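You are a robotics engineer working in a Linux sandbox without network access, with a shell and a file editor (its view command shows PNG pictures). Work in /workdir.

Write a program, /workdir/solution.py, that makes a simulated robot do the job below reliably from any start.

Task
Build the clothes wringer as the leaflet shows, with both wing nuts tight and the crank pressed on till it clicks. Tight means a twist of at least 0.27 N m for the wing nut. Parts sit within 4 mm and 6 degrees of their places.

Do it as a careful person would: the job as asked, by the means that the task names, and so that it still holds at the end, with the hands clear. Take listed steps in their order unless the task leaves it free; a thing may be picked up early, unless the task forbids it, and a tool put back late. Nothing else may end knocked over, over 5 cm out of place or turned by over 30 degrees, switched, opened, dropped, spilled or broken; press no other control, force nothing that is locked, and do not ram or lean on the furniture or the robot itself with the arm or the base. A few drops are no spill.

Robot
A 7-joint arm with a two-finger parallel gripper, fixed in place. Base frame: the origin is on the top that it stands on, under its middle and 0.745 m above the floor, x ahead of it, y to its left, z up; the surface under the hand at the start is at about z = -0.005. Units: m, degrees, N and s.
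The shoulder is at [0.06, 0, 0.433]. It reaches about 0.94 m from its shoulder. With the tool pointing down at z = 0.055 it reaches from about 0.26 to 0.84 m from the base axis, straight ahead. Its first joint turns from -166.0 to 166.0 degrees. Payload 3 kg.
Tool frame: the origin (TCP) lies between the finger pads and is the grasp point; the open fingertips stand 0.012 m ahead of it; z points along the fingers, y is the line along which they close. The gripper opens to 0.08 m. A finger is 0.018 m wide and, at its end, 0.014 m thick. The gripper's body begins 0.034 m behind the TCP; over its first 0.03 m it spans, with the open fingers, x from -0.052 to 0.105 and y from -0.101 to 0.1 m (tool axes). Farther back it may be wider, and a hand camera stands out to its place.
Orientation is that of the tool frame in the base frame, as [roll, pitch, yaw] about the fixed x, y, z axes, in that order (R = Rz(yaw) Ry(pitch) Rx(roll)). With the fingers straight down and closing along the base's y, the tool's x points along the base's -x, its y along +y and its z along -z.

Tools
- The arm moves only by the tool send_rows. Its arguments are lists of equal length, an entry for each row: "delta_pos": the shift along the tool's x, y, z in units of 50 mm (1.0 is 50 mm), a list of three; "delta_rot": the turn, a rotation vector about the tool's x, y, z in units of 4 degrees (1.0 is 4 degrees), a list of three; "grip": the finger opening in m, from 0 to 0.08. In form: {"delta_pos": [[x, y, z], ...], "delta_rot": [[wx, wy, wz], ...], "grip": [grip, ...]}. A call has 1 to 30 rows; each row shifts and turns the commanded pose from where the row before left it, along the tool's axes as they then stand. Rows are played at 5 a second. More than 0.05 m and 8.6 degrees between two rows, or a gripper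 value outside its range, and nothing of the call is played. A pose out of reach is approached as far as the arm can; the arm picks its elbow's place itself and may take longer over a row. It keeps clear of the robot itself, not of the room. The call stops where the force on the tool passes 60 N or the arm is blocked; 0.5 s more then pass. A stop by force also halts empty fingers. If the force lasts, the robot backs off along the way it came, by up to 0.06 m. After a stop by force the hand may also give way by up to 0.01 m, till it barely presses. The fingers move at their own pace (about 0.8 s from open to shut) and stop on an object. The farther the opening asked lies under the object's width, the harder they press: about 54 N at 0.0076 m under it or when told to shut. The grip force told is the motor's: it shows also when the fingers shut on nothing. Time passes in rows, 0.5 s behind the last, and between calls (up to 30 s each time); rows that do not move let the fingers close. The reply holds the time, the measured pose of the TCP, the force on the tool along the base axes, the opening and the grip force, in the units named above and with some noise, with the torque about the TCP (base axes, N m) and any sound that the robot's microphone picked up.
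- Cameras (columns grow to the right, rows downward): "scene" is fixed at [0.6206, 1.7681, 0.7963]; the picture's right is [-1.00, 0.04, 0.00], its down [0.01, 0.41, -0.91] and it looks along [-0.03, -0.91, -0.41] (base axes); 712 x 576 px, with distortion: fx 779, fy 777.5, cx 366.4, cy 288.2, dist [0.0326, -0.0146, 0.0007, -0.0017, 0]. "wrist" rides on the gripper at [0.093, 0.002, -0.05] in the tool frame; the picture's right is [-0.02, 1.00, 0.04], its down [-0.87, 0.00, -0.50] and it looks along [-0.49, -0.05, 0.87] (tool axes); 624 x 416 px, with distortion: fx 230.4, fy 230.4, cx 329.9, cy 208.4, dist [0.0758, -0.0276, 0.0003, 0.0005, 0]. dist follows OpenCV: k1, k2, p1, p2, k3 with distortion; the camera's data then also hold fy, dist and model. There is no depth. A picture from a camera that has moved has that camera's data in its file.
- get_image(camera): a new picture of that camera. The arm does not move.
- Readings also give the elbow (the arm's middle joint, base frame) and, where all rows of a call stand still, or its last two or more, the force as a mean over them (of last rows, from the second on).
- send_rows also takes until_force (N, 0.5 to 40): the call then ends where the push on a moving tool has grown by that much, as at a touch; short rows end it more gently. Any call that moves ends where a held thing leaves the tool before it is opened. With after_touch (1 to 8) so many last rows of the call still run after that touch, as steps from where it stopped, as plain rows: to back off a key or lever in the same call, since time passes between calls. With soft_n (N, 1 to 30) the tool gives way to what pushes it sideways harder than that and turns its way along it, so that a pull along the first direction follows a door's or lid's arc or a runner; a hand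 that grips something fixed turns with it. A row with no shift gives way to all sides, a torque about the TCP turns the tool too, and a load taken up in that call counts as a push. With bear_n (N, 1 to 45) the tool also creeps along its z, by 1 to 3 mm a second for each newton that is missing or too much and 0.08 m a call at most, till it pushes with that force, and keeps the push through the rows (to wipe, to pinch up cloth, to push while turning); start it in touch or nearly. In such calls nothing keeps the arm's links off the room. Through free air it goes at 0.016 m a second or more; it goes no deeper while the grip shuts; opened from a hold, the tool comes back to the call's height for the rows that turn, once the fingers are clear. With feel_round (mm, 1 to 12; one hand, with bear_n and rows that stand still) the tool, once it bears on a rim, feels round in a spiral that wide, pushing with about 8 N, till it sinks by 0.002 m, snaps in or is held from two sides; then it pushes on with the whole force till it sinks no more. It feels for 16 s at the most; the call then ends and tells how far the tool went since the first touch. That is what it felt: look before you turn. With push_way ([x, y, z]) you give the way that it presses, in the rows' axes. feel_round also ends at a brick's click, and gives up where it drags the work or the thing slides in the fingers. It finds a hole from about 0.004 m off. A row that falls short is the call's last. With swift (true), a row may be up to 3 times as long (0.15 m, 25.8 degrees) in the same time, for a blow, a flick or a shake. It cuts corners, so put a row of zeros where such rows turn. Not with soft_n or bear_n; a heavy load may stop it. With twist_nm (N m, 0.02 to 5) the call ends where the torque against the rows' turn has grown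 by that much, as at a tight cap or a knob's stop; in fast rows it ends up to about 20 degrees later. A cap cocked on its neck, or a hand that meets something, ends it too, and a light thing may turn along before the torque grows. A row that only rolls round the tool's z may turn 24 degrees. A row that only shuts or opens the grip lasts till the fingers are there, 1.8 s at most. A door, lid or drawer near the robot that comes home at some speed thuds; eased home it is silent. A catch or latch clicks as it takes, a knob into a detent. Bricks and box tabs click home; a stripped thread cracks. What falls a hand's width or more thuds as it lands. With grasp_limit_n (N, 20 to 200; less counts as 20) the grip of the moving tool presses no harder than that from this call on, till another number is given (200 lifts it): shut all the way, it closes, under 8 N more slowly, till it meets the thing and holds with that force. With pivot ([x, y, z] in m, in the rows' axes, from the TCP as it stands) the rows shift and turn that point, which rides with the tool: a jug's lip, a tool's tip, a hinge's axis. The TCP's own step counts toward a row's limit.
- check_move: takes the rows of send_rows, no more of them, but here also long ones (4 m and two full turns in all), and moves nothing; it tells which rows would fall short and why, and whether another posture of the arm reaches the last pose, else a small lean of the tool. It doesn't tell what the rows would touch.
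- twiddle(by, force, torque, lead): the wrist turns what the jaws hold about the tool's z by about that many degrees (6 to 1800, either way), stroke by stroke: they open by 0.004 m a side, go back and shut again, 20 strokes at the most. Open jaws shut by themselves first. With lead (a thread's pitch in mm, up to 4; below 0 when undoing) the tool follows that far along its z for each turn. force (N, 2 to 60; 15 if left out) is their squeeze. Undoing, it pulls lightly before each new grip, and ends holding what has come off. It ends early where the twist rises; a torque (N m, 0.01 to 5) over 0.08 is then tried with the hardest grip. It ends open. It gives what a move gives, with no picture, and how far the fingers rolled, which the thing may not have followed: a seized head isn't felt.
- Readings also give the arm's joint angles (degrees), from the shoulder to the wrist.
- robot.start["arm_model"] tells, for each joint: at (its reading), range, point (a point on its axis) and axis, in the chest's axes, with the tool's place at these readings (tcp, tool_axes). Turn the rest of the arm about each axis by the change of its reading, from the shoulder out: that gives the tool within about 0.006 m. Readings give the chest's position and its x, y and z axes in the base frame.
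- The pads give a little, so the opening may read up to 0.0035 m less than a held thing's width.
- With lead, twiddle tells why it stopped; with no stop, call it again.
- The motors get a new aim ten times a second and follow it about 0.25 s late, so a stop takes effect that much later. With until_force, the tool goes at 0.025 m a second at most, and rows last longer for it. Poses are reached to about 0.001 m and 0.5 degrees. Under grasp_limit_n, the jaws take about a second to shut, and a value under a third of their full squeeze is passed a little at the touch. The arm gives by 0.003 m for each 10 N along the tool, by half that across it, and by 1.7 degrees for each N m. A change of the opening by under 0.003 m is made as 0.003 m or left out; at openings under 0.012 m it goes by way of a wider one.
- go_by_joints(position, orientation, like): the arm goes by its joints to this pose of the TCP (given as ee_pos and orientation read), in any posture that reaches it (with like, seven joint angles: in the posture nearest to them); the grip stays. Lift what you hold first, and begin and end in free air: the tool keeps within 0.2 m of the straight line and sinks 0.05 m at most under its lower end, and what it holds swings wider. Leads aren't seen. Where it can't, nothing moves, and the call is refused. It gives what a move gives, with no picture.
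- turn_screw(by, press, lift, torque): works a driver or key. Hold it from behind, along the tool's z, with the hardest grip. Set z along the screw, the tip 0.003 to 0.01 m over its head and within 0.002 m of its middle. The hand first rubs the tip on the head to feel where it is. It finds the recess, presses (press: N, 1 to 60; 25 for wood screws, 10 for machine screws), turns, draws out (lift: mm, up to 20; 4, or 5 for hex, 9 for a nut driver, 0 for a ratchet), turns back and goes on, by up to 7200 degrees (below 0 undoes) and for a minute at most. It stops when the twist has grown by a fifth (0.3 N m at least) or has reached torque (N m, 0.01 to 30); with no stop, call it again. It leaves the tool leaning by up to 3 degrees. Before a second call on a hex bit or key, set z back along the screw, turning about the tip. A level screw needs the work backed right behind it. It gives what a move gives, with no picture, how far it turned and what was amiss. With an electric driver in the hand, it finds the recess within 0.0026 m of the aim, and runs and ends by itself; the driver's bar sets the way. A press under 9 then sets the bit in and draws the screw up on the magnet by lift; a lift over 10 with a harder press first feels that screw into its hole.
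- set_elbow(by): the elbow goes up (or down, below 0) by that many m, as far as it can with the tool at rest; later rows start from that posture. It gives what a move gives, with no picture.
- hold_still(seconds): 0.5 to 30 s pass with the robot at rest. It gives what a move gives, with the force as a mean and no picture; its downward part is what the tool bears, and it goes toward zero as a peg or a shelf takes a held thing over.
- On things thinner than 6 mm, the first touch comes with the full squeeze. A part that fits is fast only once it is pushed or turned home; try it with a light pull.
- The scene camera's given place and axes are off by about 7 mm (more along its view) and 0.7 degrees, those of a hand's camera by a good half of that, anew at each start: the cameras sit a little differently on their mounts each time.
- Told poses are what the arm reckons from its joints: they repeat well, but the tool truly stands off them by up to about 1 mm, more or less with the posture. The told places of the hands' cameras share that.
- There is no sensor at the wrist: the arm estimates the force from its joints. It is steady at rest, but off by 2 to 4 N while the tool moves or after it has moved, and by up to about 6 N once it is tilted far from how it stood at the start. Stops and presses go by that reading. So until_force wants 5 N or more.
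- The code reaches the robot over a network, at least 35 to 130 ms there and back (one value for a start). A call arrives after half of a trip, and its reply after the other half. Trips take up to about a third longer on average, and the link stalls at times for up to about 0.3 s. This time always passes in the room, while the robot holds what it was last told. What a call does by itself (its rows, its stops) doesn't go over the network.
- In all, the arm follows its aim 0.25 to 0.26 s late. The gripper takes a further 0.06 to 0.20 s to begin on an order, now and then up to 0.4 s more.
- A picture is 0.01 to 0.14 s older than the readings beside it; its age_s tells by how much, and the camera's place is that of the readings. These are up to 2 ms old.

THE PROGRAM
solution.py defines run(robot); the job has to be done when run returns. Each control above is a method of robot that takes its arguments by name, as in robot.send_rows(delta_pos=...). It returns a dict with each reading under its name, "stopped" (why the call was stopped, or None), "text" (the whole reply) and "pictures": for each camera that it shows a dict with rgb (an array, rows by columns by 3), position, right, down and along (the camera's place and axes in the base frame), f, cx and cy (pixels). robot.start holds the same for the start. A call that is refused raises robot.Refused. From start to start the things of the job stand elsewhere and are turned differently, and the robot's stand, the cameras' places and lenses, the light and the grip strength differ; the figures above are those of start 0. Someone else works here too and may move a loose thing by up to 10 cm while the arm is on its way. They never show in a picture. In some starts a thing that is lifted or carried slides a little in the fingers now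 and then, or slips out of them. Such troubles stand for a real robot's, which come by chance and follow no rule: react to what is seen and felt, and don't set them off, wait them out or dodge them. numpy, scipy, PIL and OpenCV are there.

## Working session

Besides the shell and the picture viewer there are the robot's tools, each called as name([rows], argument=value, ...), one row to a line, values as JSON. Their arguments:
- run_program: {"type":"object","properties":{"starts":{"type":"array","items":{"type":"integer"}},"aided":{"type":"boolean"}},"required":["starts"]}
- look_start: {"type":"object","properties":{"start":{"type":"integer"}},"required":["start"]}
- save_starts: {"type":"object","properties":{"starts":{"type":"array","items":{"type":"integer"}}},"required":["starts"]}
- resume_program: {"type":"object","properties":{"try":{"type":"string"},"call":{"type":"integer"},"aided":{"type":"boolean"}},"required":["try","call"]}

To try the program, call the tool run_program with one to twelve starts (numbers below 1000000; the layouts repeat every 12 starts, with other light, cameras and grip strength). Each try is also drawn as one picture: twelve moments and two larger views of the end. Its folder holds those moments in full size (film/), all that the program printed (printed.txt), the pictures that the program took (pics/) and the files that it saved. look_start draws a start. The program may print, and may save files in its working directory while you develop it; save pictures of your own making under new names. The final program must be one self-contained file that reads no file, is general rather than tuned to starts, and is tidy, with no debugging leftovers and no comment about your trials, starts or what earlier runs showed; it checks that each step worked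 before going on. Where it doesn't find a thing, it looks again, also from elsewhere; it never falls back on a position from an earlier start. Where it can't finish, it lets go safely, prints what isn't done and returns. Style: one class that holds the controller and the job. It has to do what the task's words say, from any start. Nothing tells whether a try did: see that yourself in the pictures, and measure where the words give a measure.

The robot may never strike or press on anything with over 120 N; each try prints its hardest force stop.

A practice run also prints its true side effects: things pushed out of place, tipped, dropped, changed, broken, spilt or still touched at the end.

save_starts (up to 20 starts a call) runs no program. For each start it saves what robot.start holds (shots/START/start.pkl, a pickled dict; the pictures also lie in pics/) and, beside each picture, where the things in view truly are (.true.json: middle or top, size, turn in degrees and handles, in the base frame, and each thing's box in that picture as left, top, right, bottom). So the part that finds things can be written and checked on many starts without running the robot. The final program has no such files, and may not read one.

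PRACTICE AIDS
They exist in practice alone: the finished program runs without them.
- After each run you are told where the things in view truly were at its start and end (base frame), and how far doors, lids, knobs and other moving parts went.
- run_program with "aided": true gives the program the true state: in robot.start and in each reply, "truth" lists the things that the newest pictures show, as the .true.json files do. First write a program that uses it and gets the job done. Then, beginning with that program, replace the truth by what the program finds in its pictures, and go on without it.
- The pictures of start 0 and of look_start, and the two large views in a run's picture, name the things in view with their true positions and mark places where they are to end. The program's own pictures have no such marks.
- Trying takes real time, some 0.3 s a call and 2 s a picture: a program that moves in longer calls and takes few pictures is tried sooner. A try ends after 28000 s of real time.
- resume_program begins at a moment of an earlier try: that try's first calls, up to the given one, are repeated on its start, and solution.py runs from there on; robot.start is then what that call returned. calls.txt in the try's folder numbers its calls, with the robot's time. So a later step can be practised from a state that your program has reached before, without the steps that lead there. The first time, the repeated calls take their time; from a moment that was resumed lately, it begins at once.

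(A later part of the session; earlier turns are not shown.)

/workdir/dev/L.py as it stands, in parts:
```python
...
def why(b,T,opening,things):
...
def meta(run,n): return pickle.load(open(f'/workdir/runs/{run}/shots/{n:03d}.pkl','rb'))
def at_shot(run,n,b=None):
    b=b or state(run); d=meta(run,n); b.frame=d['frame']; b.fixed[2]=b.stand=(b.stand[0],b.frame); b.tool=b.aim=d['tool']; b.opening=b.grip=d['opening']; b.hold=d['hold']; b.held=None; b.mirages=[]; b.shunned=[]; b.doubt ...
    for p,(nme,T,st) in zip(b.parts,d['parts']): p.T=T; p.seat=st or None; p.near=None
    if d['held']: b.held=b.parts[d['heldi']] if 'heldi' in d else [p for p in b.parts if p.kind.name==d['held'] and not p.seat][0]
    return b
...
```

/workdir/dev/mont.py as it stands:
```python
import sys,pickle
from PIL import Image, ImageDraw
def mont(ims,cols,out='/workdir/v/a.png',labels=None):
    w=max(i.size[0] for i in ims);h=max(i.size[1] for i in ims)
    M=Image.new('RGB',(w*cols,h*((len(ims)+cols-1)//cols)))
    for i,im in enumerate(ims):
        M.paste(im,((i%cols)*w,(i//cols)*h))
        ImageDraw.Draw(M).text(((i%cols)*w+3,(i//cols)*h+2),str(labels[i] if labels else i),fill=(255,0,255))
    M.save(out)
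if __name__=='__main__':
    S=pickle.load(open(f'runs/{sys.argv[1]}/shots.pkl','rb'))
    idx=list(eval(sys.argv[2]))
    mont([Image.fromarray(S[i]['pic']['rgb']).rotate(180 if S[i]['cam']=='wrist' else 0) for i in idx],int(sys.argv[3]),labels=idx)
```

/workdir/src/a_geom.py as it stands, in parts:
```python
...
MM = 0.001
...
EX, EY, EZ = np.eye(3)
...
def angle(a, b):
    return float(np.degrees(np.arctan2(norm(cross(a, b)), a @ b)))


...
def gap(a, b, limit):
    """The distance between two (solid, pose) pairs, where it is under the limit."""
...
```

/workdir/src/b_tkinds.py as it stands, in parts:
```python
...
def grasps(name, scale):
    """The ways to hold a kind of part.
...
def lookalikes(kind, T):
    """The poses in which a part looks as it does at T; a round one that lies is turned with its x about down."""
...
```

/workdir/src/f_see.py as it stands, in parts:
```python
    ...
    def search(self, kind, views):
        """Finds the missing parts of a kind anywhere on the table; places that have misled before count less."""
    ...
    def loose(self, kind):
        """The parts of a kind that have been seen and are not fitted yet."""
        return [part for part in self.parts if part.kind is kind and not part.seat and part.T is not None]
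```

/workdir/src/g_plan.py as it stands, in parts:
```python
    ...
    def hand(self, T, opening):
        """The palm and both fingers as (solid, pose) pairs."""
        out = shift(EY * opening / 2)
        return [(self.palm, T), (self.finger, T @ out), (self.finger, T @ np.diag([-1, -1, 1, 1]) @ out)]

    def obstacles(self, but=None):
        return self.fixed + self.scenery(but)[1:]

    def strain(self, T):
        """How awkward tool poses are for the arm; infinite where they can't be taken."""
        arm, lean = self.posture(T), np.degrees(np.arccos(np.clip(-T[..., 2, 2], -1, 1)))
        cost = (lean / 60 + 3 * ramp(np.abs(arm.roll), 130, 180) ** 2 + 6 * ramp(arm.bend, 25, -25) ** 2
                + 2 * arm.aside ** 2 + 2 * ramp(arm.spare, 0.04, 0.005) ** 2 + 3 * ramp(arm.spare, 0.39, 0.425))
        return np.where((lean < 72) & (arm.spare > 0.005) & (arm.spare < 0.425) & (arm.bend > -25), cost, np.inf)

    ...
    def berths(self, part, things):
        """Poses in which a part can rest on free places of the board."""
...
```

```bash
cd /workdir && ls -t dev | head -12; for f in base.py ld.py t_dr2.py run_toss.py run_drop.py run_x.py; do echo "--- $f"; cat dev/$f; done; ls runs/065_start423/states; awk '/== CHECK 9 /{f=1} f' runs/065_start423/log.txt | grep -E "^  shot|^inspect|NO PLAN|DROPPED" | cut -c1-120 | head -60
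```

```text
t_mock.py
resume.txt
t_sh2.py
t_dr2.py
t_sh.py
t_dr.py
t_seen.py
t_im.py
t_q.py
e2.py
t_fol.py
devlib.py
--- base.py
import numpy as np, cv2, pickle, time, os, sys
from scipy.spatial.transform import Rotation as Rot
np.set_printoptions(precision=4, suppress=True, linewidth=200)
def log(*a):
    with open('log.txt','a') as f: print(*a,file=f)
def unit(v):
    v=np.asarray(v,float); return v/np.linalg.norm(v)
def rv(axis,deg): return Rot.from_rotvec(unit(axis)*np.radians(deg)).as_matrix()
def rz(d): return rv([0,0,1],d)
DOWN=np.diag([-1.,1,-1])
class Cam:
    def __init__(s,p):
        s.p=np.array(p['position'],float)
        M=np.array([p['right'],p['down'],p['along']],float).T
        u,_,vt=np.linalg.svd(M); s.R=u@vt
        s.K=np.array([[p['f'],0,p['cx']],[0,p.get('fy',p['f']),p['cy']],[0,0,1]]); s.d=np.array(p['dist'],float); s.rgb=p.get('rgb')
    def proj(s,X):
        X=(np.asarray(X,float).reshape(-1,3)-s.p)@s.R
        return cv2.projectPoints(X,np.zeros(3),np.zeros(3),s.K,s.d)[0].reshape(-1,2)
    def ray(s,uv):
        n=cv2.undistortPointsIter(np.asarray(uv,float).reshape(-1,1,2),s.K,s.d,None,None,(3,50,1e-9)).reshape(-1,2)
        return np.c_[n,np.ones(len(n))]@s.R.T
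    def onz(s,uv,z):
        r=s.ray(uv); return s.p+r*((z-s.p[2])/r[:,2:3])
class Ex:
    def __init__(s,robot):
        s.r=robot; s.upd(robot.start); s.grip=robot.start['opening']; s.shots=[]
        if 'wrist' in robot.start.get('pictures',{}): w=robot.start['pictures']['wrist']
        else: w=robot.get_image(camera='wrist')['pictures']['wrist']
        c=Cam(w); s.cp=s.R.T@(c.p-s.p); s.cR=s.R.T@c.R
    def upd(s,o):
        s.o=o
        if 'ee_pos' in o:
            s.q=o['joint angles']; s.opening=o['opening']; s.p=np.array(o['ee_pos']); s.R=Rot.from_euler('xyz',o['orientation'],degrees=True).as_matrix()
        return o
    def move(s,p,R=None,grip=None,step=.04,rstep=8,**kw):
        R=s.R if R is None else R; p=np.array(p,float)
        if grip is not None: s.grip=grip
        w=Rot.from_matrix(s.R.T@R).as_rotvec(); d=p-s.p
        n=int(max(1,np.ceil(np.linalg.norm(d)/step),np.ceil(np.degrees(np.linalg.norm(w))/rstep)))
        Rc=s.R.copy(); dp=[];dr=[]
        for i in range(n):
            dp.append((Rc.T@d/n/.05).tolist()); dr.append((np.degrees(w)/n/4).tolist()); Rc=Rc@Rot.from_rotvec(w/n).as_matrix()
        for i in range(0,n,30):
            o=s.upd(s.r.send_rows(delta_pos=dp[i:i+30],delta_rot=dr[i:i+30],grip=[s.grip]*len(dp[i:i+30]),**kw))
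            if o['stopped']: break
        log('move',p,'err',(s.p-p)*1000,round(np.degrees(Rot.from_matrix(s.R.T@R).magnitude()),2),o['stopped'],o['ft_force'],o['joint angles'],o['time'])
        return o
    def psi(s):
        z=s.R[:,2]; ax=np.cross(z,[0,0,-1.]); a=np.arcsin(min(1,np.linalg.norm(ax)))
        T=Rot.from_rotvec(-ax/(np.linalg.norm(ax)+1e-12)*a); x=(T.inv().as_matrix()@s.R)[:,0]
        y=np.degrees(np.arctan2(-x[1],-x[0])); mid=np.degrees(np.arctan2(s.p[1],s.p[0]-.06))+45
        return (y-mid+180)%360-180+mid, T.as_rotvec()
    def go(s,p,psi,tilt=0,grip=None):
        p=np.array(p,float); p0=s.p; y0,t0=s.psi()
        if grip is not None: s.grip=grip
        t1=rz(psi)@np.array([0,1.,0])*np.radians(tilt)
        n=int(max(1,np.ceil(np.linalg.norm(p-p0)/.04),np.ceil((abs(psi-y0)+np.degrees(np.linalg.norm(t1-t0)))/8)))
        Rc=s.R;pc=p0;dp=[];dr=[]
        for i in range(1,n+1):
            u=i/n; R=Rot.from_rotvec(t0+(t1-t0)*u).as_matrix()@rz(y0+(psi-y0)*u)@DOWN; q=p0+(p-p0)*u
            dp.append((Rc.T@(q-pc)/.05).tolist()); dr.append((np.degrees(Rot.from_matrix(Rc.T@R).as_rotvec())/4).tolist()); Rc,pc=R,q
        dp+=[[0,0,0]]*2; dr+=[[0,0,0]]*2
        for i in range(0,len(dp),30):
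            o=s.upd(s.r.send_rows(delta_pos=dp[i:i+30],delta_rot=dr[i:i+30],grip=[s.grip]*len(dp[i:i+30])))
            if o['stopped']: break
        log('go',p,'err',((s.p-p)*1000).round(1),round(np.degrees(Rot.from_matrix(s.R.T@R).magnitude()),2),o['stopped'],o['ft_force'],o['joint angles'],o['time'])
    def view(s,t,psi,back,z,name,tilt=0,safe=None):
        p=np.array([t[0],t[1],z])-rz(psi)@np.array([back,0,0])
        if safe:
            y,_=s.psi()
            if s.p[2]<safe-.005: s.go([s.p[0],s.p[1],safe],y)
            s.go([p[0],p[1],max(safe,z)],psi,tilt)
        if not safe or z<safe: s.go(p,psi,tilt)
        s.snap(name)
    def look(s,target,along,up,dist,name,**kw):
        z=unit(along); x=unit(np.cross(z,up)); y=np.cross(z,x)
        R=np.c_[x,y,z]@s.cR.T; p=np.array(target)-z*dist-R@s.cp
        s.move(p,R,**kw); return s.snap(name)
    def snap(s,name,cam='wrist'):
        o=s.upd(s.r.get_image(camera=cam))
        s.shots.append(dict(name=name,cam=cam,pic=o['pictures'][cam],p=s.p,R=s.R,truth=o.get('truth'),opening=s.opening,q=s.q))
        return o
    def save(s): pickle.dump(s.shots,open('shots.pkl','wb'))
def tri(cams,uvs):
    A=np.zeros((3,3));b=np.zeros(3)
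    for c,uv in zip(cams,uvs):
        d=unit(c.ray(uv)[0]);M=np.eye(3)-np.outer(d,d);A+=M;b+=M@c.p
    return np.linalg.solve(A,b)
--- ld.py
from dims import *
V9=views_of(pickle.load(open('dev/cams9.pkl','rb')));V0=views_of(pickle.load(open('dev/cams0.pkl','rb')))
d=pickle.load(open('dev/fr.pkl','rb'))
for V,k in((V9,'T9'),(V0,'T0')):
    for v,T in zip(V,d[k]): v.T=T
F9,F0=[T@at_mm(0,0,-3) for T in d['F']]
def near(V,c,n=6,r=0.02):
    c=np.array(c,float);L=[(norm(v.T[:3,3]-c),i) for i,v in enumerate(V) if in_sight(v,project(v,c+np.vstack([np.eye(3),-np.eye(3)])*r)).all()]
    return [V[i] for _,i in sorted(L)[:n]]
def onz(v,uv,z):
    r=camera_rays(v,[(623-uv[0]%624,415-uv[1]%416)])[0]@v.T[:3,:3].T; return v.T[:3,3]+r*(z-v.T[2,3])/r[2]
def crops(V,c,r,n=6,size=250): return [draw(None,None,v,size,centre=np.array(c,float),rad=r,dots=False) for v in near(V,c,n,r*.7)]
--- t_dr2.py
from L import *
import re
NM.update({'coil spring':'spring','steel washer':'washer','wringer crank':'crank','wing nut':'nut'})
rows=[]
for f in sorted(glob.glob('/workdir/runs/0[2-9]*/log.txt')):
    run=f[14:-8]; t=open(f).read().split('\n')
    for i,l in enumerate(t):
        if l.startswith('DROPPED'):
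            name=re.match(r'DROPPED (\D+) ',l)[1]
            at=next((re.search(r' at (\[[^\]]*\])',x)[1] for x in t[i::-1] if x.startswith('  play')),None)
            ids=[int(x.split()[1]) for x in t[i:i+40] if x.startswith('  shot')][:4]
            at=np.array(at[1:-1].split(),float)
            if abs(at[0])>150 or at[1]<-100: continue
            P=set()
            for n in ids:
                try: d=meta(run,n)
                except: continue
                for q in d.get('truth') or []:
                    if NM.get(q['name'],q['name'])==name:
                        c=np.array(q['centre'])
                        if all(T is None or nme!=name or norm(T[:3,3]-c)>.04 for nme,T,_ in d['parts']): P.add(tuple((apply(inverse(d['frame']),c)/MM).round().astype(int).tolist())+(q['tilt'],))
            print(run,'inj' if any('INJECT' in x for x in t[i-4:i]) else 'nat',name,at.round().astype(int),ids[:1],sorted(P)[:2])
--- run_toss.py
class Next(Exception): pass
_deliver = WringerBuilder.deliver
def deliver(self, goal, firm):
    if not goal.seat: return _deliver(self, goal, firm)
    rng = _RNG[0]; log('READY', self.held.kind.name, self.robot.calls - self.since); self.since = self.robot.calls; _LAST[:] = self.robot.calls, 150
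    if self.tosses == 0:
        part = self.held; plan = self.plan_aside(part); got = plan and _deliver(self, plan.goal, firm)
        if got: self.let_go(); part.T = got.rest
        elif self.held: self.set_down()
        raise Next
    self.tosses -= 1
    for _ in range(60):
        way = unit((self.spot(100, -140, 0)[:3, 3] - self.tool[:3, 3]) * [1, 1, 0]) * rng.uniform(0, .09)
        T = shift(way + EZ * rng.uniform(.02, .1)) @ about(self.tool[:3, 3], turn(EZ, rng.uniform(-60, 60))) @ self.tool @ turn(EY, rng.uniform(-1, 1) * (20 if self.held.kind.large else 45))
        if self.strain(T) < 5 and self.room(T) >= FREE_AIR: self.travel(T); break
    if self.held:
        log('INJECT', self.where().astype(int).tolist())
        self.note(self.robot.send_rows(delta_pos=[[0, 0, 0]] * 6, delta_rot=[[0, 0, 0]] * 6, grip=[min(.08, self.opening + .008)] * 3 + [0] * 3)); self.reply = {**self.reply, 'stopped': 'left the tool'}
        self.grip_holds()
        if self.held: self.set_down()
WringerBuilder.deliver = deliver
WringerBuilder.make_way = lambda self, seat: None
def run(robot):
    b, label = restore(robot)
    try:
        b.survey(); checkpoint(b, 0); rng = _RNG[0]
        log('missing', [p.kind.name for p in b.parts if p.T is None])
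        for n in [12] + list(rng.permutation(_KINDS)):
            if b.robot.calls > 620: break
            checkpoint(b, n); b.tosses, b.since = 3 if n == 12 else 2, b.robot.calls
            kind = b.steps[n].kind; twins = b.loose(kind)
            b.shunned = []
            if len(twins) > 1: twins[int(rng.integers(2))].seat = True
            try: b.fit(b.steps[n]); log('FAILED', kind.name)
            except Next: pass
            except RuntimeError: log('FAILED cap', kind.name); b.held and b.set_down()
        checkpoint(b, 18)
        b.withdraw()
    except Exception:
        log(traceback.format_exc()); print(traceback.format_exc()[-500:])
_KINDS = [0, 5, 7, 9, 10, 14, 15, 17]
--- run_drop.py
_INJECT[0] = 0.3
WringerBuilder.tighten = lambda self, part: True
def run(robot):
    b, label = restore(robot)
    fails = 0
    try:
        if label is None:
            b.survey()
            log('missing', [p.kind.name for p in b.parts if p.T is None])
        for n, seat in enumerate(b.steps):
            if not seat.done:
                checkpoint(b, n)
                try: seat.done = b.fit(seat)
                except RuntimeError:
                    log('FAILED cap'); b.held and b.set_down()
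                if not seat.done:
                    print('FAILED', n, seat.kind.name); log('FAILED'); fails += 1
                    if fails > 1 or n not in (0, 7, 8, 10, 11, 12, 13, 15, 16): break
        checkpoint(b, 18)
        b.withdraw()
    except Exception:
        log(traceback.format_exc()); print(traceback.format_exc()[-500:])
--- run_x.py
def run(robot):
    b, label = restore(robot)
    b.note(b.robot.hold_still(seconds=0.5)); b.aim, b.grip = b.tool, b.opening
    b.lose_fallen(b.loose(b.kinds['shelf'])[0])
    for n, seat in enumerate(b.steps):
        if not seat.done:
            checkpoint(b, n); seat.done = b.fit(seat)
            if not seat.done: print('FAILED', n); break
    b.withdraw()
0028.pkl
0049.pkl
0069.pkl
0091.pkl
0132.pkl
0151.pkl
0170.pkl
0208.pkl
0225.pkl
0244.pkl
0425.pkl
  shot 63 call 246 real 1140 cpu 126 sim 509.9
  shot 64 call 248 real 1143 cpu 126 sim 511.3
inspect bar 0.36 (0.27, 0.65, 0.39) moved [-0.1 -0.3  0.4] 1.0 TRUE[ 47.9 -25.5  11.2] tilt 0
  shot 65 call 250 real 1148 cpu 126 sim 516.0
  shot 66 call 252 real 1151 cpu 127 sim 519.4
  shot 67 call 254 real 1154 cpu 127 sim 522.9
  shot 68 call 256 real 1158 cpu 127 sim 526.9
  shot 69 call 259 real 1171 cpu 131 sim 539.0
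  shot 70 call 261 real 1173 cpu 131 sim 540.6
inspect bar 0.69 (0.53, 0.95, 0.32) moved [-0.2  0.   0. ] 1.2 TRUE[-0.4 -0.1  0.7] tilt 0
  shot 71 call 269 real 1192 cpu 132 sim 555.2
  shot 72 call 272 real 1196 cpu 133 sim 557.7
  shot 73 call 277 real 1207 cpu 133 sim 567.0
  shot 74 call 279 real 1209 cpu 133 sim 568.5
inspect bar 0.82 (0.61, 0.93, 0.08) moved [ 0.1 -0.1 -0. ] 0.4 TRUE[-0.4 -0.1  0.4] tilt 0
DROPPED bar 0.0 0.0168
  shot 75 call 288 real 1229 cpu 133 sim 583.4
  shot 76 call 290 real 1232 cpu 133 sim 587.3
  shot 77 call 292 real 1235 cpu 134 sim 590.9
  shot 78 call 294 real 1238 cpu 134 sim 594.4
  shot 79 call 297 real 1244 cpu 134 sim 601.4
  shot 80 call 299 real 1248 cpu 134 sim 605.6
  shot 81 call 301 real 1273 cpu 144 sim 618.1
  shot 82 call 303 real 1276 cpu 144 sim 621.7
  shot 83 call 305 real 1280 cpu 144 sim 625.2
inspect bar 0.98 (0.75, 0.94, 0.01) moved [ 0.  -0.2  0.1] 0.1 TRUE[-0.3  0.1  0.4] tilt 138
  shot 84 call 307 real 1285 cpu 145 sim 631.5
  shot 85 call 309 real 1287 cpu 145 sim 632.9
inspect shelf 0.96 (0.75, 0.93, 0.08) moved [-0.2  0.  -0.2] 0.9 TRUE[ 0.2 -0.1  0.2] tilt 0
  shot 86 call 317 real 1306 cpu 146 sim 647.8
NO PLAN bar
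  shot 87 call 329 real 1343 cpu 149 sim 678.0
  shot 88 call 331 real 1346 cpu 149 sim 682.0
  shot 89 call 333 real 1349 cpu 149 sim 685.5
  shot 90 call 335 real 1352 cpu 149 sim 689.0
  shot 91 call 337 real 1360 cpu 153 sim 694.4
  shot 92 call 339 real 1363 cpu 153 sim 698.0
  shot 93 call 341 real 1366 cpu 153 sim 701.5
inspect bar 0.97 (0.74, 0.9, 0.01) moved [ 0.  -0.1 -0.2] 1.6 TRUE[ 0.2 -0.5  0.3] tilt 180
NO PLAN bar
  shot 94 call 350 real 1405 cpu 157 sim 723.5
  shot 95 call 352 real 1408 cpu 157 sim 727.5
  shot 96 call 354 real 1411 cpu 157 sim 731.0
  shot 97 call 356 real 1414 cpu 158 sim 734.5
  shot 98 call 358 real 1422 cpu 162 sim 739.9
  shot 99 call 360 real 1425 cpu 162 sim 743.4
  shot 100 call 362 real 1428 cpu 162 sim 746.7
inspect bar 1.0 (0.77, 0.92, 0.01) moved [-0.  -0.1  0.1] 0.4 TRUE[-0.6 -0.2  0.5] tilt 180
NO PLAN bar
  shot 101 call 371 real 1458 cpu 165 sim 766.1
  shot 102 call 373 real 1461 cpu 165 sim 770.1
  shot 103 call 375 real 1464 cpu 165 sim 773.6
  shot 104 call 377 real 1468 cpu 166 sim 777.1
  shot 105 call 379 real 1476 cpu 169 sim 782.2
  shot 106 call 381 real 1479 cpu 170 sim 785.7
  shot 107 call 383 real 1482 cpu 170 sim 789.2
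inspect bar 0.99 (0.76, 0.91, 0.01) moved [-0.   0.1  0.2] 0.3 TRUE[-0.2 -0.1  0.7] tilt 180
NO PLAN bar
  shot 108 call 392 real 1519 cpu 172 sim 808.7
  shot 109 call 394 real 1522 cpu 172 sim 812.6
```

```bash
cd /workdir && awk '/== CHECK 9 /{f=1} /== CHECK 10 /{f=0} f' runs/055_start311/log.txt | grep -v -E "^  shot|^  play|^travel|^  review" | cut -c1-200; sed -n 70,83p src/d_find.py; grep -n -A22 "^def polish" src/*.py; echo; python - <<'E'
import glob,re,collections
# what happened after each real drop of the bar
for f in sorted(glob.glob('/workdir/runs/0[456]*/log.txt')):
    L=open(f).read().split('\n')
    if any(l.startswith('INJECT') for l in L): continue
    for i,l in enumerate(L):
        if l.startswith('DROPPED bar'):
            p=[x for x in L[i-3:i] if x.startswith('  play')]
            at=re.search(r'at (\[.*?\])',p[-1]).group(1) if p else ''
            pl=[x for x in L[:i] if x.startswith('plan bar')][-1]
            nx=next((x for x in L[i:] if x.startswith('inspect bar')),'')
            print(f.split('/')[-2],at,'PINCH' if 'PINCH' in pl else '', pl.split()[3], nx[-10:])
E
```

```text
== CHECK 9 call 213 real 529 cpu 1 sim 450.6
plan bar moves 2 cost 21.2 at [-408.   -20.7    0.6] up [ 0.  -0.3  1. ] l23 h82 > l28 h8 drop 0 w39 G[ 30.5 -11.7  23.8] PINCH
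inspect bar 0.19 (0.11, 0.02, 0.03) moved [ 1.9  2.1 -7.8] 13.9 TRUE[65.5 27.2 -0.3] tilt 138
wider 0.4
LOST bar
SEEK bar 4 [(np.float64(0.4), array([-458.8,  -44.6,    2.1]))]
SEEK bar 13 [(np.float64(0.43), array([-463.9,  -50.3,   -0.8])), (np.float64(0.35), array([ 464.1, -294.5,   -0.8]))]
NO PLAN bar
SEEK bar 12 []
NO PLAN bar
SEEK bar 13 [(np.float64(0.45), array([611.5, -48.2,   7.3])), (np.float64(0.41), array([614.5, -71.1,   1.7])), (np.float64(0.37), array([-463.7,  -49.9,  -11.6]))]
plan bar moves 1 cost 6.0 at [611.5 -48.2   7.3] up [0.1 0.2 1. ] l18 h267 > l16 h180 drop 0 w16 G[ 1.8  0.  28. ] 
inspect bar 0.18 (0.07, 0.63, 0.44) moved [ 1.2 -0.5 -9. ] 4.8 TRUE[1082.9    6.1    5. ] tilt 138
LOST bar
SEEK bar 4 []
SEEK bar 12 [(np.float64(0.32), array([ 456.8, -289.8,    1.5]))]
NO PLAN bar
SEEK bar 12 [(np.float64(0.48), array([ 625.2, -100.6,  -13.1]))]
plan bar moves 1 cost 5.2 at [ 625.2 -100.6  -13.1] up [-0.  -0.1  1. ] l6 h270 > l0 h0 drop 0 w16 G[ 0.   0.  28.2] 
inspect bar 0.23 (0.19, 0.6, 0.41) moved [-4.6  0.1  3.1] 6.4 TRUE[1104.5  -45.4   -2.9] tilt 138
LOST bar
SEEK bar 4 [(np.float64(0.34), array([620.6,  59.6, -10.1]))]
SEEK bar 13 [(np.float64(0.42), array([613.6, -76.1,   8.2])), (np.float64(0.38), array([-461.5,  -48.6,   -9.8])), (np.float64(0.32), array([-619.5,  -15.5,    1.6]))]
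plan bar moves 1 cost 7.1 at [613.6 -76.1   8.2] up [0.1 0.4 0.9] l25 h270 > l8 h180 drop 0 w16 G[18.7  0.  28.2] 
inspect bar 0.23 (0.03, 0.71, 0.45) moved [-5.2  8.9 -4.9] 19.5 TRUE[1088.4  -26.8    6.4] tilt 138
LOST bar
SEEK bar 4 []
Traceback (most recent call last):
  File "solution.py", line 2252, in run
    seat.done = b.fit(seat)
                ~~~~~^^^^^^
  File "solution.py", line 2109, in fit
    self.hunt(seat.kind)
    ~~~~~~~~~^^^^^^^^^^^
  File "solution.py", line 1373, in hunt
    seek(self.look_from([(x + aside[0], y + aside[1], *rest) for x, y, *rest in SURVEY]))
         ~~~~~~~~~~~~~~^^^^^^^^^^^^^^^^^^^^^^^^^^^^^^^^^^^^^^^^^^^^^^^^^^^^^^^^^^^^^^^^^
  File "solution.py", line 1120, in look_from
    return [self.picture() for stance in stances if self.travel(self.stance(*stance))]
                                                    ~~~~~~~~~~~^^^^^^^^^^^^^^^^^^^^^^
  File "solution.py", line 1474, in travel
    return self.move(*way, rest=1) and (np.allclose(end, goal) or self.feel(goal, 10) < 3 * MM)
           ~~~~~~~~~^^^^^^^^^^^^^^
  File "solution.py", line 994, in move
    self.play(poses + poses[-1:] * rest)
    ~~~~~~~~~^^^^^^^^^^^^^^^^^^^^^^^^^^^
  File "solution.py", line 975, in play
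    self.note(self.robot.send_rows(delta_pos=shifts, delta_rot=turns, grip=grips, **options))
              ~~~~~~~~~~~~~~~~~~~~^^^^^^^^^^^^^^^^^^^^^^^^^^^^^^^^^^^^^^^^^^^^^^^^^^^^^^^^^^
  File "solution.py", line 2207, in call
    if self.calls - _LAST[0] > _LAST[1]: _LAST[0] = 10**9; raise RuntimeError('step cap')
                                                           ^^^^^^^^^^^^^^^^^^^^^^^^^^^^^^
RuntimeError: step cap

def rough_poses(kind, place, views, others, reach, floors):
    """Scored poses, best first, of a part that rests near a place on one of the floors (heights)."""
    s, found = kind.solid, []
    step = 4 * MM if kind.large else 2 * MM
    shifts = grid(reach, step, floors)
    leaning = [(unit([0, 1, -1]), 360)] if kind.large and len(kind.rests) > 1 else []
    for down, period in kind.rests + leaning:
        lying = resting(s, down)
        for heading in range(0, period, 5 if kind.large else 12):
            T = shift(place * [1, 1, 0] + EZ * np.mean(floors)) @ turn(EZ, heading) @ lying
            found.append(best_shift(s, T, views, shifts - EZ * np.mean(floors), 3 if kind.large else 2, others, 40))
    return sorted(found, key=lambda f: -f[0])


src/d_find.py:43:def polish(s, starts, views, others, worth):
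src/d_find.py-44-    """The pose of most worth reached from the given ones, also by tipping the best of them or sliding it along."""
src/d_find.py-45-    def fitted(T):
src/d_find.py-46-        T = refine(s, T, views, (2.5, 2, 1.5, 1, 0.7), others)
src/d_find.py-47-        return worth(T), T
src/d_find.py-48-
src/d_find.py-49-    best = max(map(fitted, starts), key=lambda found: found[0])
src/d_find.py-50-    for _ in range(3):
src/d_find.py-51-        T = best[1]
src/d_find.py-52-        arms = np.ptp(s.corners, axis=0)
src/d_find.py-53-        tipped = [T @ about(s.middle, turn(axis, sign * min(16, 0.9 / np.delete(arms, k).max())))
src/d_find.py-54-                  for k, axis in enumerate(np.eye(3)) for sign in SIDES]
src/d_find.py-55-        along = np.outer(np.linspace(-0.2, 0.2, 61) * arms.max(), T[:3, arms.argmax()])
src/d_find.py-56-        slid = best_shift(s, T, views, along, 2, others, 300)[1]
src/d_find.py-57-        other = max(map(fitted, tipped + [slid]), key=lambda found: found[0])
src/d_find.py-58-        settled, best = other[0] < best[0] + 0.015, max(best, other, key=lambda found: found[0])
src/d_find.py-59-        if settled:
src/d_find.py-60-            break
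src/d_find.py-61-    return best[1]
src/d_find.py-62-
src/d_find.py-63-
src/d_find.py-64-def resting(s, down):
src/d_find.py-65-    """The pose of a solid that lies over the origin with the given direction down."""

042_start52 [-265.5  -72.2  108.9] PINCH 2 2] tilt 23
042_start58 [-372.6  -33.2  131.3]  1 .2] tilt 7
052_start311 [-361.5  -16.7  155.6] PINCH 2 ] tilt 138
056_start313 [-245.5  -34.2   73.7]  1 .9] tilt 0
056_start323 [-100.2 -176.2   52.8]  1 .1] tilt 0
056_start324 [-419.3  -96.9   39.4] PINCH 2 5] tilt 12
056_start325 [-205.6  -26.8  167.3]  1 .6] tilt 0
065_start413 [-346.5  -24.3   85.7]  1 .4] tilt 0
065_start415 [-191.9 -137.5  181.5] PINCH 2 ] tilt 176
065_start421 [-351.1  -49.4   57.3]  1 .6] tilt 0
065_start423 [-25.2 -46.5 212.2]  1 ] tilt 138
```

```bash
cd /workdir && cat dev/L.py; echo ----; cat dev/t_sh2.py; echo ----; cat dev/t_mock.py; ls dev | tail -n +81
```

```text
import sys,pickle,glob,json,time,os
sys.path.insert(0,'/workdir/dev')
from mont import mont, Image
for _f in sorted(glob.glob('/workdir/src/*.py')): exec(compile(open(_f).read(),_f,'exec')) if not os.path.basename(_f)[0] in 'efghijk' else None
exec(compile(''.join(open(_f).read() for _f in sorted(glob.glob('/workdir/src/[e-k]_*.py'))),'cls','exec'))
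np.set_printoptions(precision=2,suppress=True,linewidth=220)
def log(*a): print(*a)
def shot(run,n):
    d=pickle.load(open(f'/workdir/runs/{run}/shots/{n:03d}.pkl','rb')); p=d['pic']; p['rgb']=cv2.imdecode(p['rgb'],1)
    v=make_view(p); v.tool=v.told@inverse(d['mount']); v.T=v.told@d['lens']; v.opening=d['opening']; v.mount=d['mount']; v.id=n; v.q=d['q']; v.lens=d['lens']
    return v
def shots(run): return [shot(run,i+1) for i in range(len(glob.glob(f'/workdir/runs/{run}/shots/*.pkl')))]
def truth(k):
    return json.load(open(glob.glob(f'/workdir/shots/{k}/pics/*scene.true.json')[0]))
def overlay(v,items,zoom=1,centre=None,rad=None,size=300,colour=(255,0,255),gamma=.8,occl=True):
    if centre is None:
        h,w=v.rgb.shape[:2]; M=np.array([[-zoom,0,(w-1)*zoom],[0,-zoom,(h-1)*zoom]],float); sz=(int(w*zoom),int(h*zoom))
    else:
        uv=project(v,centre); r=rad*v.f/max(.02,(centre-v.T[:3,3])@v.T[:3,2]); z=size/(2*r); M=np.array([[-z,0,size/2+uv[0]*z],[0,-z,size/2+uv[1]*z]]); sz=(size,size)
    im=cv2.warpAffine(v.rgb,M,sz,flags=cv2.INTER_CUBIC); im=(255*(im/255.)**gamma).astype(np.uint8)
    for i,(s,T) in enumerate(items):
        _,px,n=outline(s,T,v,[o for j,o in enumerate(items) if j!=i] if occl else ())
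        for p,q in zip(px@M[:,:2].T+M[:,2],n):
            t=np.array([-q[1],q[0]])*1.0; cv2.line(im,tuple(((p-t)*16).astype(int)),tuple(((p+t)*16).astype(int)),colour,1,cv2.LINE_AA,4)
    return Image.fromarray(im)
def load7(k):
    V=shots(f'007_start{k}'); F,sc,lens=pickle.load(open('/workdir/dev/cal007.pkl','rb'))[k]
    for v in V: v.T=v.told@lens; v.lens=lens
    return V,F,sc
K7=[0,1,3,4,5,6,7,8,9,10,11]

def ortho(V,F,z,x0=-560,x1=560,y0=-300,y1=260,res=1.25,ticks=True):
    X,Y=np.meshgrid(np.arange(x0,x1,res),np.arange(y1,y0,-res)); P=apply(F,np.stack([X,Y,np.full_like(X,z)],-1)*MM); A=[]
    for v in V:
        px=project(v,P); a=sample(v.rgb,px).astype(np.float32); d=P-v.T[:3,3]; a[~in_sight(v,px)|(np.linalg.norm(d,axis=-1)>-2*d[...,2])]=np.nan; A.append(a)
    A=np.sort(np.array(A),0); n=(~np.isnan(A)).sum(0); im=np.nan_to_num(np.take_along_axis(A,(np.maximum(n-1,0)//2)[None],0)[0]).astype(np.uint8).copy()
    if ticks:
      for x in range(-500,600,100):
        for y in range(-300,500,100): cv2.drawMarker(im,(int((x-x0)/res),int((y1-y)/res)),(255,0,0),0,6)
    return Image.fromarray(im)
def fitdims(build,P,free,inst,sigmas=(3,2,1.5,1,.7,.6,.6),posew=.3,step=2):
    for sg in sigmas:
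        pc,ho=build(Record(**P)); c0=np.vstack(pc+[h for h,_ in ho]); D=[]
        for k in free:
            a,b=build(Record(**{**P,k:P[k]+.01})); D.append((np.vstack(a+[h for h,_ in b])-c0)/.01*MM)
        n=len(free)+6*len(inst); Js=[];Pl=[];Tr=[]
        for i,o in enumerate(inst):
            s=o.s=solid(pc,ho,step=step,scale=o.scale); f,g,sh=s.src; o.mid=apply(o.T,s.middle)
            for v in o.views:
                seen=outline(s,o.T,v,getattr(o,'others',()))
                if not len(seen[0]): continue
                idx=v.index[v.kept]; e=edge_terms(v,*seen,sg); J=np.zeros((len(idx),n))
                for k,d in enumerate(D): J[:,k]=(((d[f]*(1-sh)+d[g]*sh)[idx]@o.T[:3,:3].T*o.scale)*e.gain).sum(1)
                b=len(free)+6*i; J[:,b:b+3]=e.gain*MM; J[:,b+3:b+6]=np.cross(e.points-o.mid,e.gain)*.01
                Js.append(J);Pl.append(e.place);Tr.append(e.trust)
        J=np.vstack(Js);Pl=np.vstack(Pl);Tr=np.vstack(Tr);x=np.zeros(n)
        reg=np.ones(n)*posew; reg[:len(free)]=max(1,20*(sg-1)**2)
        for it in range(6):
            w,r=match_steps(Pl,Tr,J@x,sg); x=np.linalg.solve((J.T*w)@J+np.diag(reg),J.T@(w*r))
        for k,name in enumerate(free): P[name]=P[name]+float(x[k])
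        for i,o in enumerate(inst):
            b=len(free)+6*i; o.T=shift(x[b:b+3]*MM)@about(o.mid,pose(rotation(x[b+3:b+6]*.01),0))@o.T
    print('w',w.mean().round(3),'rms',np.sqrt((w*(r-J@x)**2).sum()/w.sum()).round(3),{k:round(P[k],2) for k in free})
    for o in inst: o.s=solid(*build(Record(**P)),step=step,scale=o.scale)
    return P

NM={'drip pan':'pan','top bar':'bar','feed shelf':'shelf','bearing fork':'fork','pressure block':'block','cloth guide':'guide'}
def nm(t): return NM.get(t['name'],t['name'].split()[-1] if 'roller' not in t['name'] else t['name'])
def builder7(k):
    V,F,sc=load7(k); b=WringerBuilder(Record(start=pickle.load(open(f'/workdir/runs/007_start{k}/info.pkl','rb'))['start'])); b.scale,b.lens=sc,V[0].lens; b.set_scene(F); b.steps=b.seats()
    for v in V: b.balance(v)
    return b,V
def why(b,T,opening,things):
    a=b.posture(T); r=[]
    if not np.isfinite(b.strain(T)): r.append(f'arm(b{a.bend:.0f},s{a.spare/MM:.0f})')
    names=['table','board','frame','rests','robot','back']+[next(p.kind.name for p in b.parts if p.T is t[1]) for t in things[6:]]
    for n,piece,least in zip('PFF',b.hand(T,opening),(2.5,.4,.4)):
        for m,t in zip(names,things):
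            g=gap(piece,t,.005)/MM
            if g<least: r.append(f'{n}:{m}{g:.1f}')
    return ','.join(r[:3]) or 'OK'
def whypick(b,p,most=10):
    R=[]
    for g in p.kind.grasps:
        for T in lookalikes(p.kind,p.T):
            H=T@g.G; l=angle(H[:3,2],-EZ)
            if l<60 and (abs(H[2,1])<.3 or p.kind.name in('bar','block','crank')): R.append(f'w{g.width/MM:.0f}l{l*np.sign(H[2,0]):.0f} '+why(b,H,g.width+.006,b.obstacles(p)))
    print(p.kind.name,apply(inverse(b.frame),p.T[:3,3])/MM,'down',-p.T[2,:3],' | '.join(sorted(R,key=len)[:most]))
def state(run,call=None):
    f=f'/workdir/runs/{run}/states/{call:04d}.pkl' if call else sorted(glob.glob(f'/workdir/runs/{run}/states/*.pkl'))[-1]
    b=WringerBuilder.__new__(WringerBuilder); b.__dict__.update(pickle.load(open(f,'rb'))[0]); F=b.frame; b.set_scene(b.site); b.frame=F;  b.fixed[2]=b.stand=(b.stand[0],F)
    for p in b.parts+b.steps: p.kind=b.kinds[p.kind.name]; p.felt=p.confirmed=p.sought=False
    b.body=solid([b.palm.pieces[0]/MM],step=50); b.doubted=[]
    return b
def meta(run,n): return pickle.load(open(f'/workdir/runs/{run}/shots/{n:03d}.pkl','rb'))
def at_shot(run,n,b=None):
    b=b or state(run); d=meta(run,n); b.frame=d['frame']; b.fixed[2]=b.stand=(b.stand[0],b.frame); b.tool=b.aim=d['tool']; b.opening=b.grip=d['opening']; b.hold=d['hold']; b.held=None; b.mirages=[]; b.shunned=[]; b.doubted=[]; b.joints=d["q"]
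    for p,(nme,T,st) in zip(b.parts,d['parts']): p.T=T; p.seat=st or None; p.near=None
    if d['held']: b.held=b.parts[d['heldi']] if 'heldi' in d else [p for p in b.parts if p.kind.name==d['held'] and not p.seat][0]
    return b
def views(b,run,ids):
    V=[shot(run,i) for i in ids]
    for v in V: v.T=v.told@b.lens; b.balance(v)
    return V
def first(run): return state(run,int(sorted(os.listdir(f'/workdir/runs/{run}/states'))[0][:4]))
def nsurvey(run): return open(f'/workdir/runs/{run}/log.txt').read().split('== CHECK')[0].count('  shot')
exec('def describe'+open('/workdir/dev/devlib.py').read().split('def describe')[1].split('def show')[0])
def pics(run):
    """(call, time, picture) of a final-build run"""
    C=[l.split() for l in open(f'/workdir/runs/{run}/calls.txt') if 'get_image' in l]
    P=sorted(glob.glob(f'/workdir/runs/{run}/pics/*wrist.png'),key=lambda f:int(f.split('/')[-1].split('_')[0]))[1:]
    return [(int(c[0]),float(c[1]),p) for c,p in zip(C,P)]
def fview(b,p,opening=.08):
    v=make_view({**json.load(open(p[:-3]+'json')),'rgb':np.array(Image.open(p).convert('RGB'))}); v.T,v.tool,v.opening,v.id=v.told@b.lens,v.told@inverse(b.mount),opening,0; b.balance(v); return v
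def rebuild(run):
    b=WringerBuilder(Record(start=pickle.load(open(f'/workdir/shots/{run.split("start")[1]}/start.pkl','rb')))); P=pics(run)
    b.approach_frame=lambda a:fview(b,P[0][2]); b.look_from=lambda s:[fview(b,p[2]) for p in P[1:14]]
    V=b.find_frame(0); b.steps=b.seats(); b.parts=[Record(kind=k,T=None,seat=None,near=None,felt=False,confirmed=False,sought=False) for k in b.kinds.values() for _ in range(k.count)]
    return b,V,P
def true_error(*a): return ''
def show(*a): pass
----
from L import *
for run,ids in (('056_start323',[128,129,130,131]),('056_start325',[144,145,146,147,149]),('043_start52',[8,9,10,11])):
    b=at_shot(run,ids[-1]); V=views(b,run,ids); k=b.kinds['shelf']; k.rests=k.falls
    p=[p for p in b.parts if p.kind is k][0]; p.T=None; b.grip=b.opening=0
    b.search(k,V); F=inverse(b.frame)
    print(run,[(round(m,2),apply(F@T,k.solid.middle)/MM,T[2,:3]) for m,T in b.found],p.T is not None)
    T0=p.T
    if T0 is None: continue
    for name,T in (('as seen',T0),('upright back',b.spot(0,-31.5,10.2)@resting(k.solid,EY)),('lean back',b.spot(0,-33,10.2)@resting(k.solid,unit([0,-1,-.5])))):
      p.T=T
      for n in range(4):
        t=time.process_time(); pl=b.plan_next(b.steps[14])
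        if pl: print('   ',describe(b,pl)); break
        d=b.plan_drag(p)
        print('  ',name,n,d and (apply(F,d[0][:3,3])/MM,(F@d[0])[:3,0],(F@d[0])[:3,2],d[1]@b.frame[:3,:3]/MM,b.way_out(raised(d[0],.012)) is not None),round(time.process_time()-t,1))
        if not d: break
        p.T=shift(d[1])@p.T
----
exec(open('/workdir/dev/L.py').read())
import traceback
run='056_start331'
calls=sorted(int(f[:4]) for f in os.listdir(f'/workdir/runs/{run}/states'))
b=state(run,calls[10]); WringerBuilder.where=lambda s:(apply(inverse(s.frame),s.tool[:3,3])/MM).round(1)
class Mock:
    Refused=KeyError
    def __init__(s,T): s.T=T
    def reply(s,g): return {'ee_pos':s.T[:3,3].tolist(),'orientation':Rotation.from_matrix(s.T[:3,:3]).as_euler('xyz',degrees=True).tolist(),'joint angles':b.joints.tolist()[:4]+[0,40,float(b.posture(s.T).roll+b.roll_middle)],'opening':g,'text':'','stopped':None,'ft_force':[0,0,0]}
    def send_rows(s,delta_pos,delta_rot,grip,**k):
        for p,r in zip(delta_pos,delta_rot): s.T=s.T@pose(rotation(np.radians(np.array(r)*4)),np.array(p)*.05)
        return s.reply(grip[-1])
    def go_by_joints(s,position,orientation,like): json.dumps([position,orientation,like]); return s.reply(b.grip)
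b.robot=Mock(b.aim); _l=log
def log(*a): print(*[str(x)[:40] for x in a[:5]])
for k in (10,11): b.tap_down(b.steps[k]); print('seat',apply(inverse(b.frame),b.steps[k].T[:3,3])/MM)
b.unfold()
t_plan.py
t_q.py
t_scale.py
t_seek.py
t_seen.py
t_sf.py
t_sh.py
t_sh2.py
t_sl2.py
t_stat.py
t_sv.py
t_whole.py
takes.py
tiles.py
```

```bash
cd /workdir && cp -r src bak/src_064 && cat > dev/t_ud.py <<'E'
exec(open('/workdir/dev/L.py').read())
b=at_shot('065_start423',86); b.held=None; k=b.kinds['bar']; k.rests=k.falls
p=b.loose(k)[0]; sh=[q for q in b.parts if q.kind.name=='shelf'][0]; sh.T=meta('065_start423',87)['parts'][b.parts.index(sh)][1] if False else [T for n,T,_ in meta('065_start423',87)['parts'] if n=='shelf'][0]
print('scale',b.scale,'down',-p.T[2,:3], len(k.grasps))
things=b.obstacles(p)
for g in k.grasps:
    if abs(g.H[2,1])>.9:
        for T in lookalikes(k,p.T):
            H=T@g.G; l=angle(H[:3,2],-EZ)
            if l<60: print(f'w{g.width/MM:.1f} l{l:.0f}',why(b,H,g.width+.006,things),b.strain(H).round(1))
print(len([g for g in grasps('bar',b.scale) if abs(g.H[2,1])>.9]),len([g for g in k.grasps if abs(g.H[2,1])>.9]))
for g in grasps('bar',b.scale):
    if abs(g.H[2,1])>.9 and abs(g.H[0,2])<.01: print(g.width/MM,g.G[:3,2],[round(gap(piece,(k.solid,np.eye(4)),5*MM)/MM,1) for piece in b.hand(g.G,g.width+12*MM)])
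B=b.berths(p,things); print(len(B),[ (np.unique([round(T[2,2],2) for c,T in B],return_counts=True))])
E
python dev/t_ud.py
```

```text
scale 1.0112655257389043 down [-0.    0.66  0.75] 559
w11.5 l49 arm(b-49,s264),P:table-1.9,P:board-11.6 inf
w11.5 l49 arm(b-54,s257),P:table-3.3,P:board-12.9 inf
w11.5 l49 arm(b-41,s265),P:table-3.5,P:board-13.1 inf
w11.5 l51 arm(b-60,s248),P:table-5.8,P:board-15.4 inf
w11.5 l51 arm(b-32,s260),P:table-6.0,P:board-15.6 inf
w13.8 l31 arm(b-28,s264),P:pan-8.3,P:top roller-20.6 inf
w13.8 l32 arm(b-33,s265),P:pan-8.0,P:top roller-20.8 inf
w13.8 l32 P:frame-0.5,P:pan-8.9,P:top roller-20.9 6.0
w13.8 l34 arm(b-37,s265),P:pan-7.4,P:top roller-20.5 inf
w13.8 l34 P:frame-13.8,P:pan-9.6,P:top roller-20.7 4.6
w14.8 l23 P:pan1.8,P:top roller-18.0,P:drive roller-8.2 4.7
w14.8 l24 P:pan2.1,P:top roller-18.5,P:drive roller-6.8 5.7
w14.8 l24 P:frame0.9,P:pan0.2,P:top roller-17.3 3.7
w14.8 l27 arm(b-25,s263),P:pan0.9,P:top roller-19.1 inf
w14.8 l28 P:frame-11.7,P:pan-1.7,P:top roller-18.3 2.9
w11.5 l49 arm(b-49,s264),P:table-2.5,P:board-12.1 inf
w11.5 l49 arm(b-41,s265),P:table-4.2,P:board-13.9 inf
w11.5 l49 arm(b-54,s257),P:table-4.1,P:board-13.7 inf
w11.5 l51 arm(b-32,s260),P:table-6.7,P:board-16.3 inf
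w11.5 l51 arm(b-60,s248),P:table-6.5,P:board-16.2 inf
w13.8 l31 arm(b-28,s264),P:pan-10.3,P:top roller-20.6 inf
w13.8 l32 P:frame-0.5,P:pan-10.6,P:top roller-20.9 6.0
w13.8 l32 arm(b-33,s265),P:pan-9.7,P:top roller-20.8 inf
w13.8 l34 P:frame-13.8,P:pan-11.2,P:top roller-20.7 4.6
w13.8 l34 arm(b-37,s265),P:pan-9.3,P:top roller-20.5 inf
w14.8 l23 P:pan2.0,P:top roller-17.8,P:drive roller-10.1 4.7
w14.8 l24 P:frame0.9,P:pan-0.1,P:top roller-16.8 3.7
w14.8 l24 P:pan1.2,P:top roller-17.5,P:drive roller-8.7 5.7
w14.8 l28 P:frame-11.7,P:pan-2.3,P:top roller-18.3 2.9
w14.8 l27 arm(b-25,s263),P:pan-1.0,P:top roller-17.3 inf
50 30
11.528426993423508 [0. 1. 0.] [5.0, np.float64(4.0), 5.0]
13.803774426336044 [ 0.    0.95 -0.31] [5.0, np.float64(-3.1), np.float64(4.4)]
13.803774426336044 [0.   0.95 0.31] [5.0, np.float64(4.4), np.float64(4.0)]
14.815039952074947 [ 0.    0.9  -0.44] [5.0, np.float64(-5.4), np.float64(3.9)]
14.815039952074947 [0.   0.9  0.44] [5.0, np.float64(3.9), np.float64(2.8)]
11.528426993423508 [0. 1. 0.] [5.0, 5.0, np.float64(4.0)]
13.803774426336044 [0.   0.95 0.31] [5.0, np.float64(4.0), np.float64(4.4)]
13.803774426336044 [ 0.    0.95 -0.31] [5.0, np.float64(4.4), np.float64(-3.1)]
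14.815039952074947 [0.   0.9  0.44] [5.0, np.float64(2.8), np.float64(3.9)]
14.815039952074947 [ 0.    0.9  -0.44] [5.0, np.float64(3.9), np.float64(-5.4)]
23 [(array([-0.79,  0.  ,  1.  ]), array([ 7, 15,  1]))]
```

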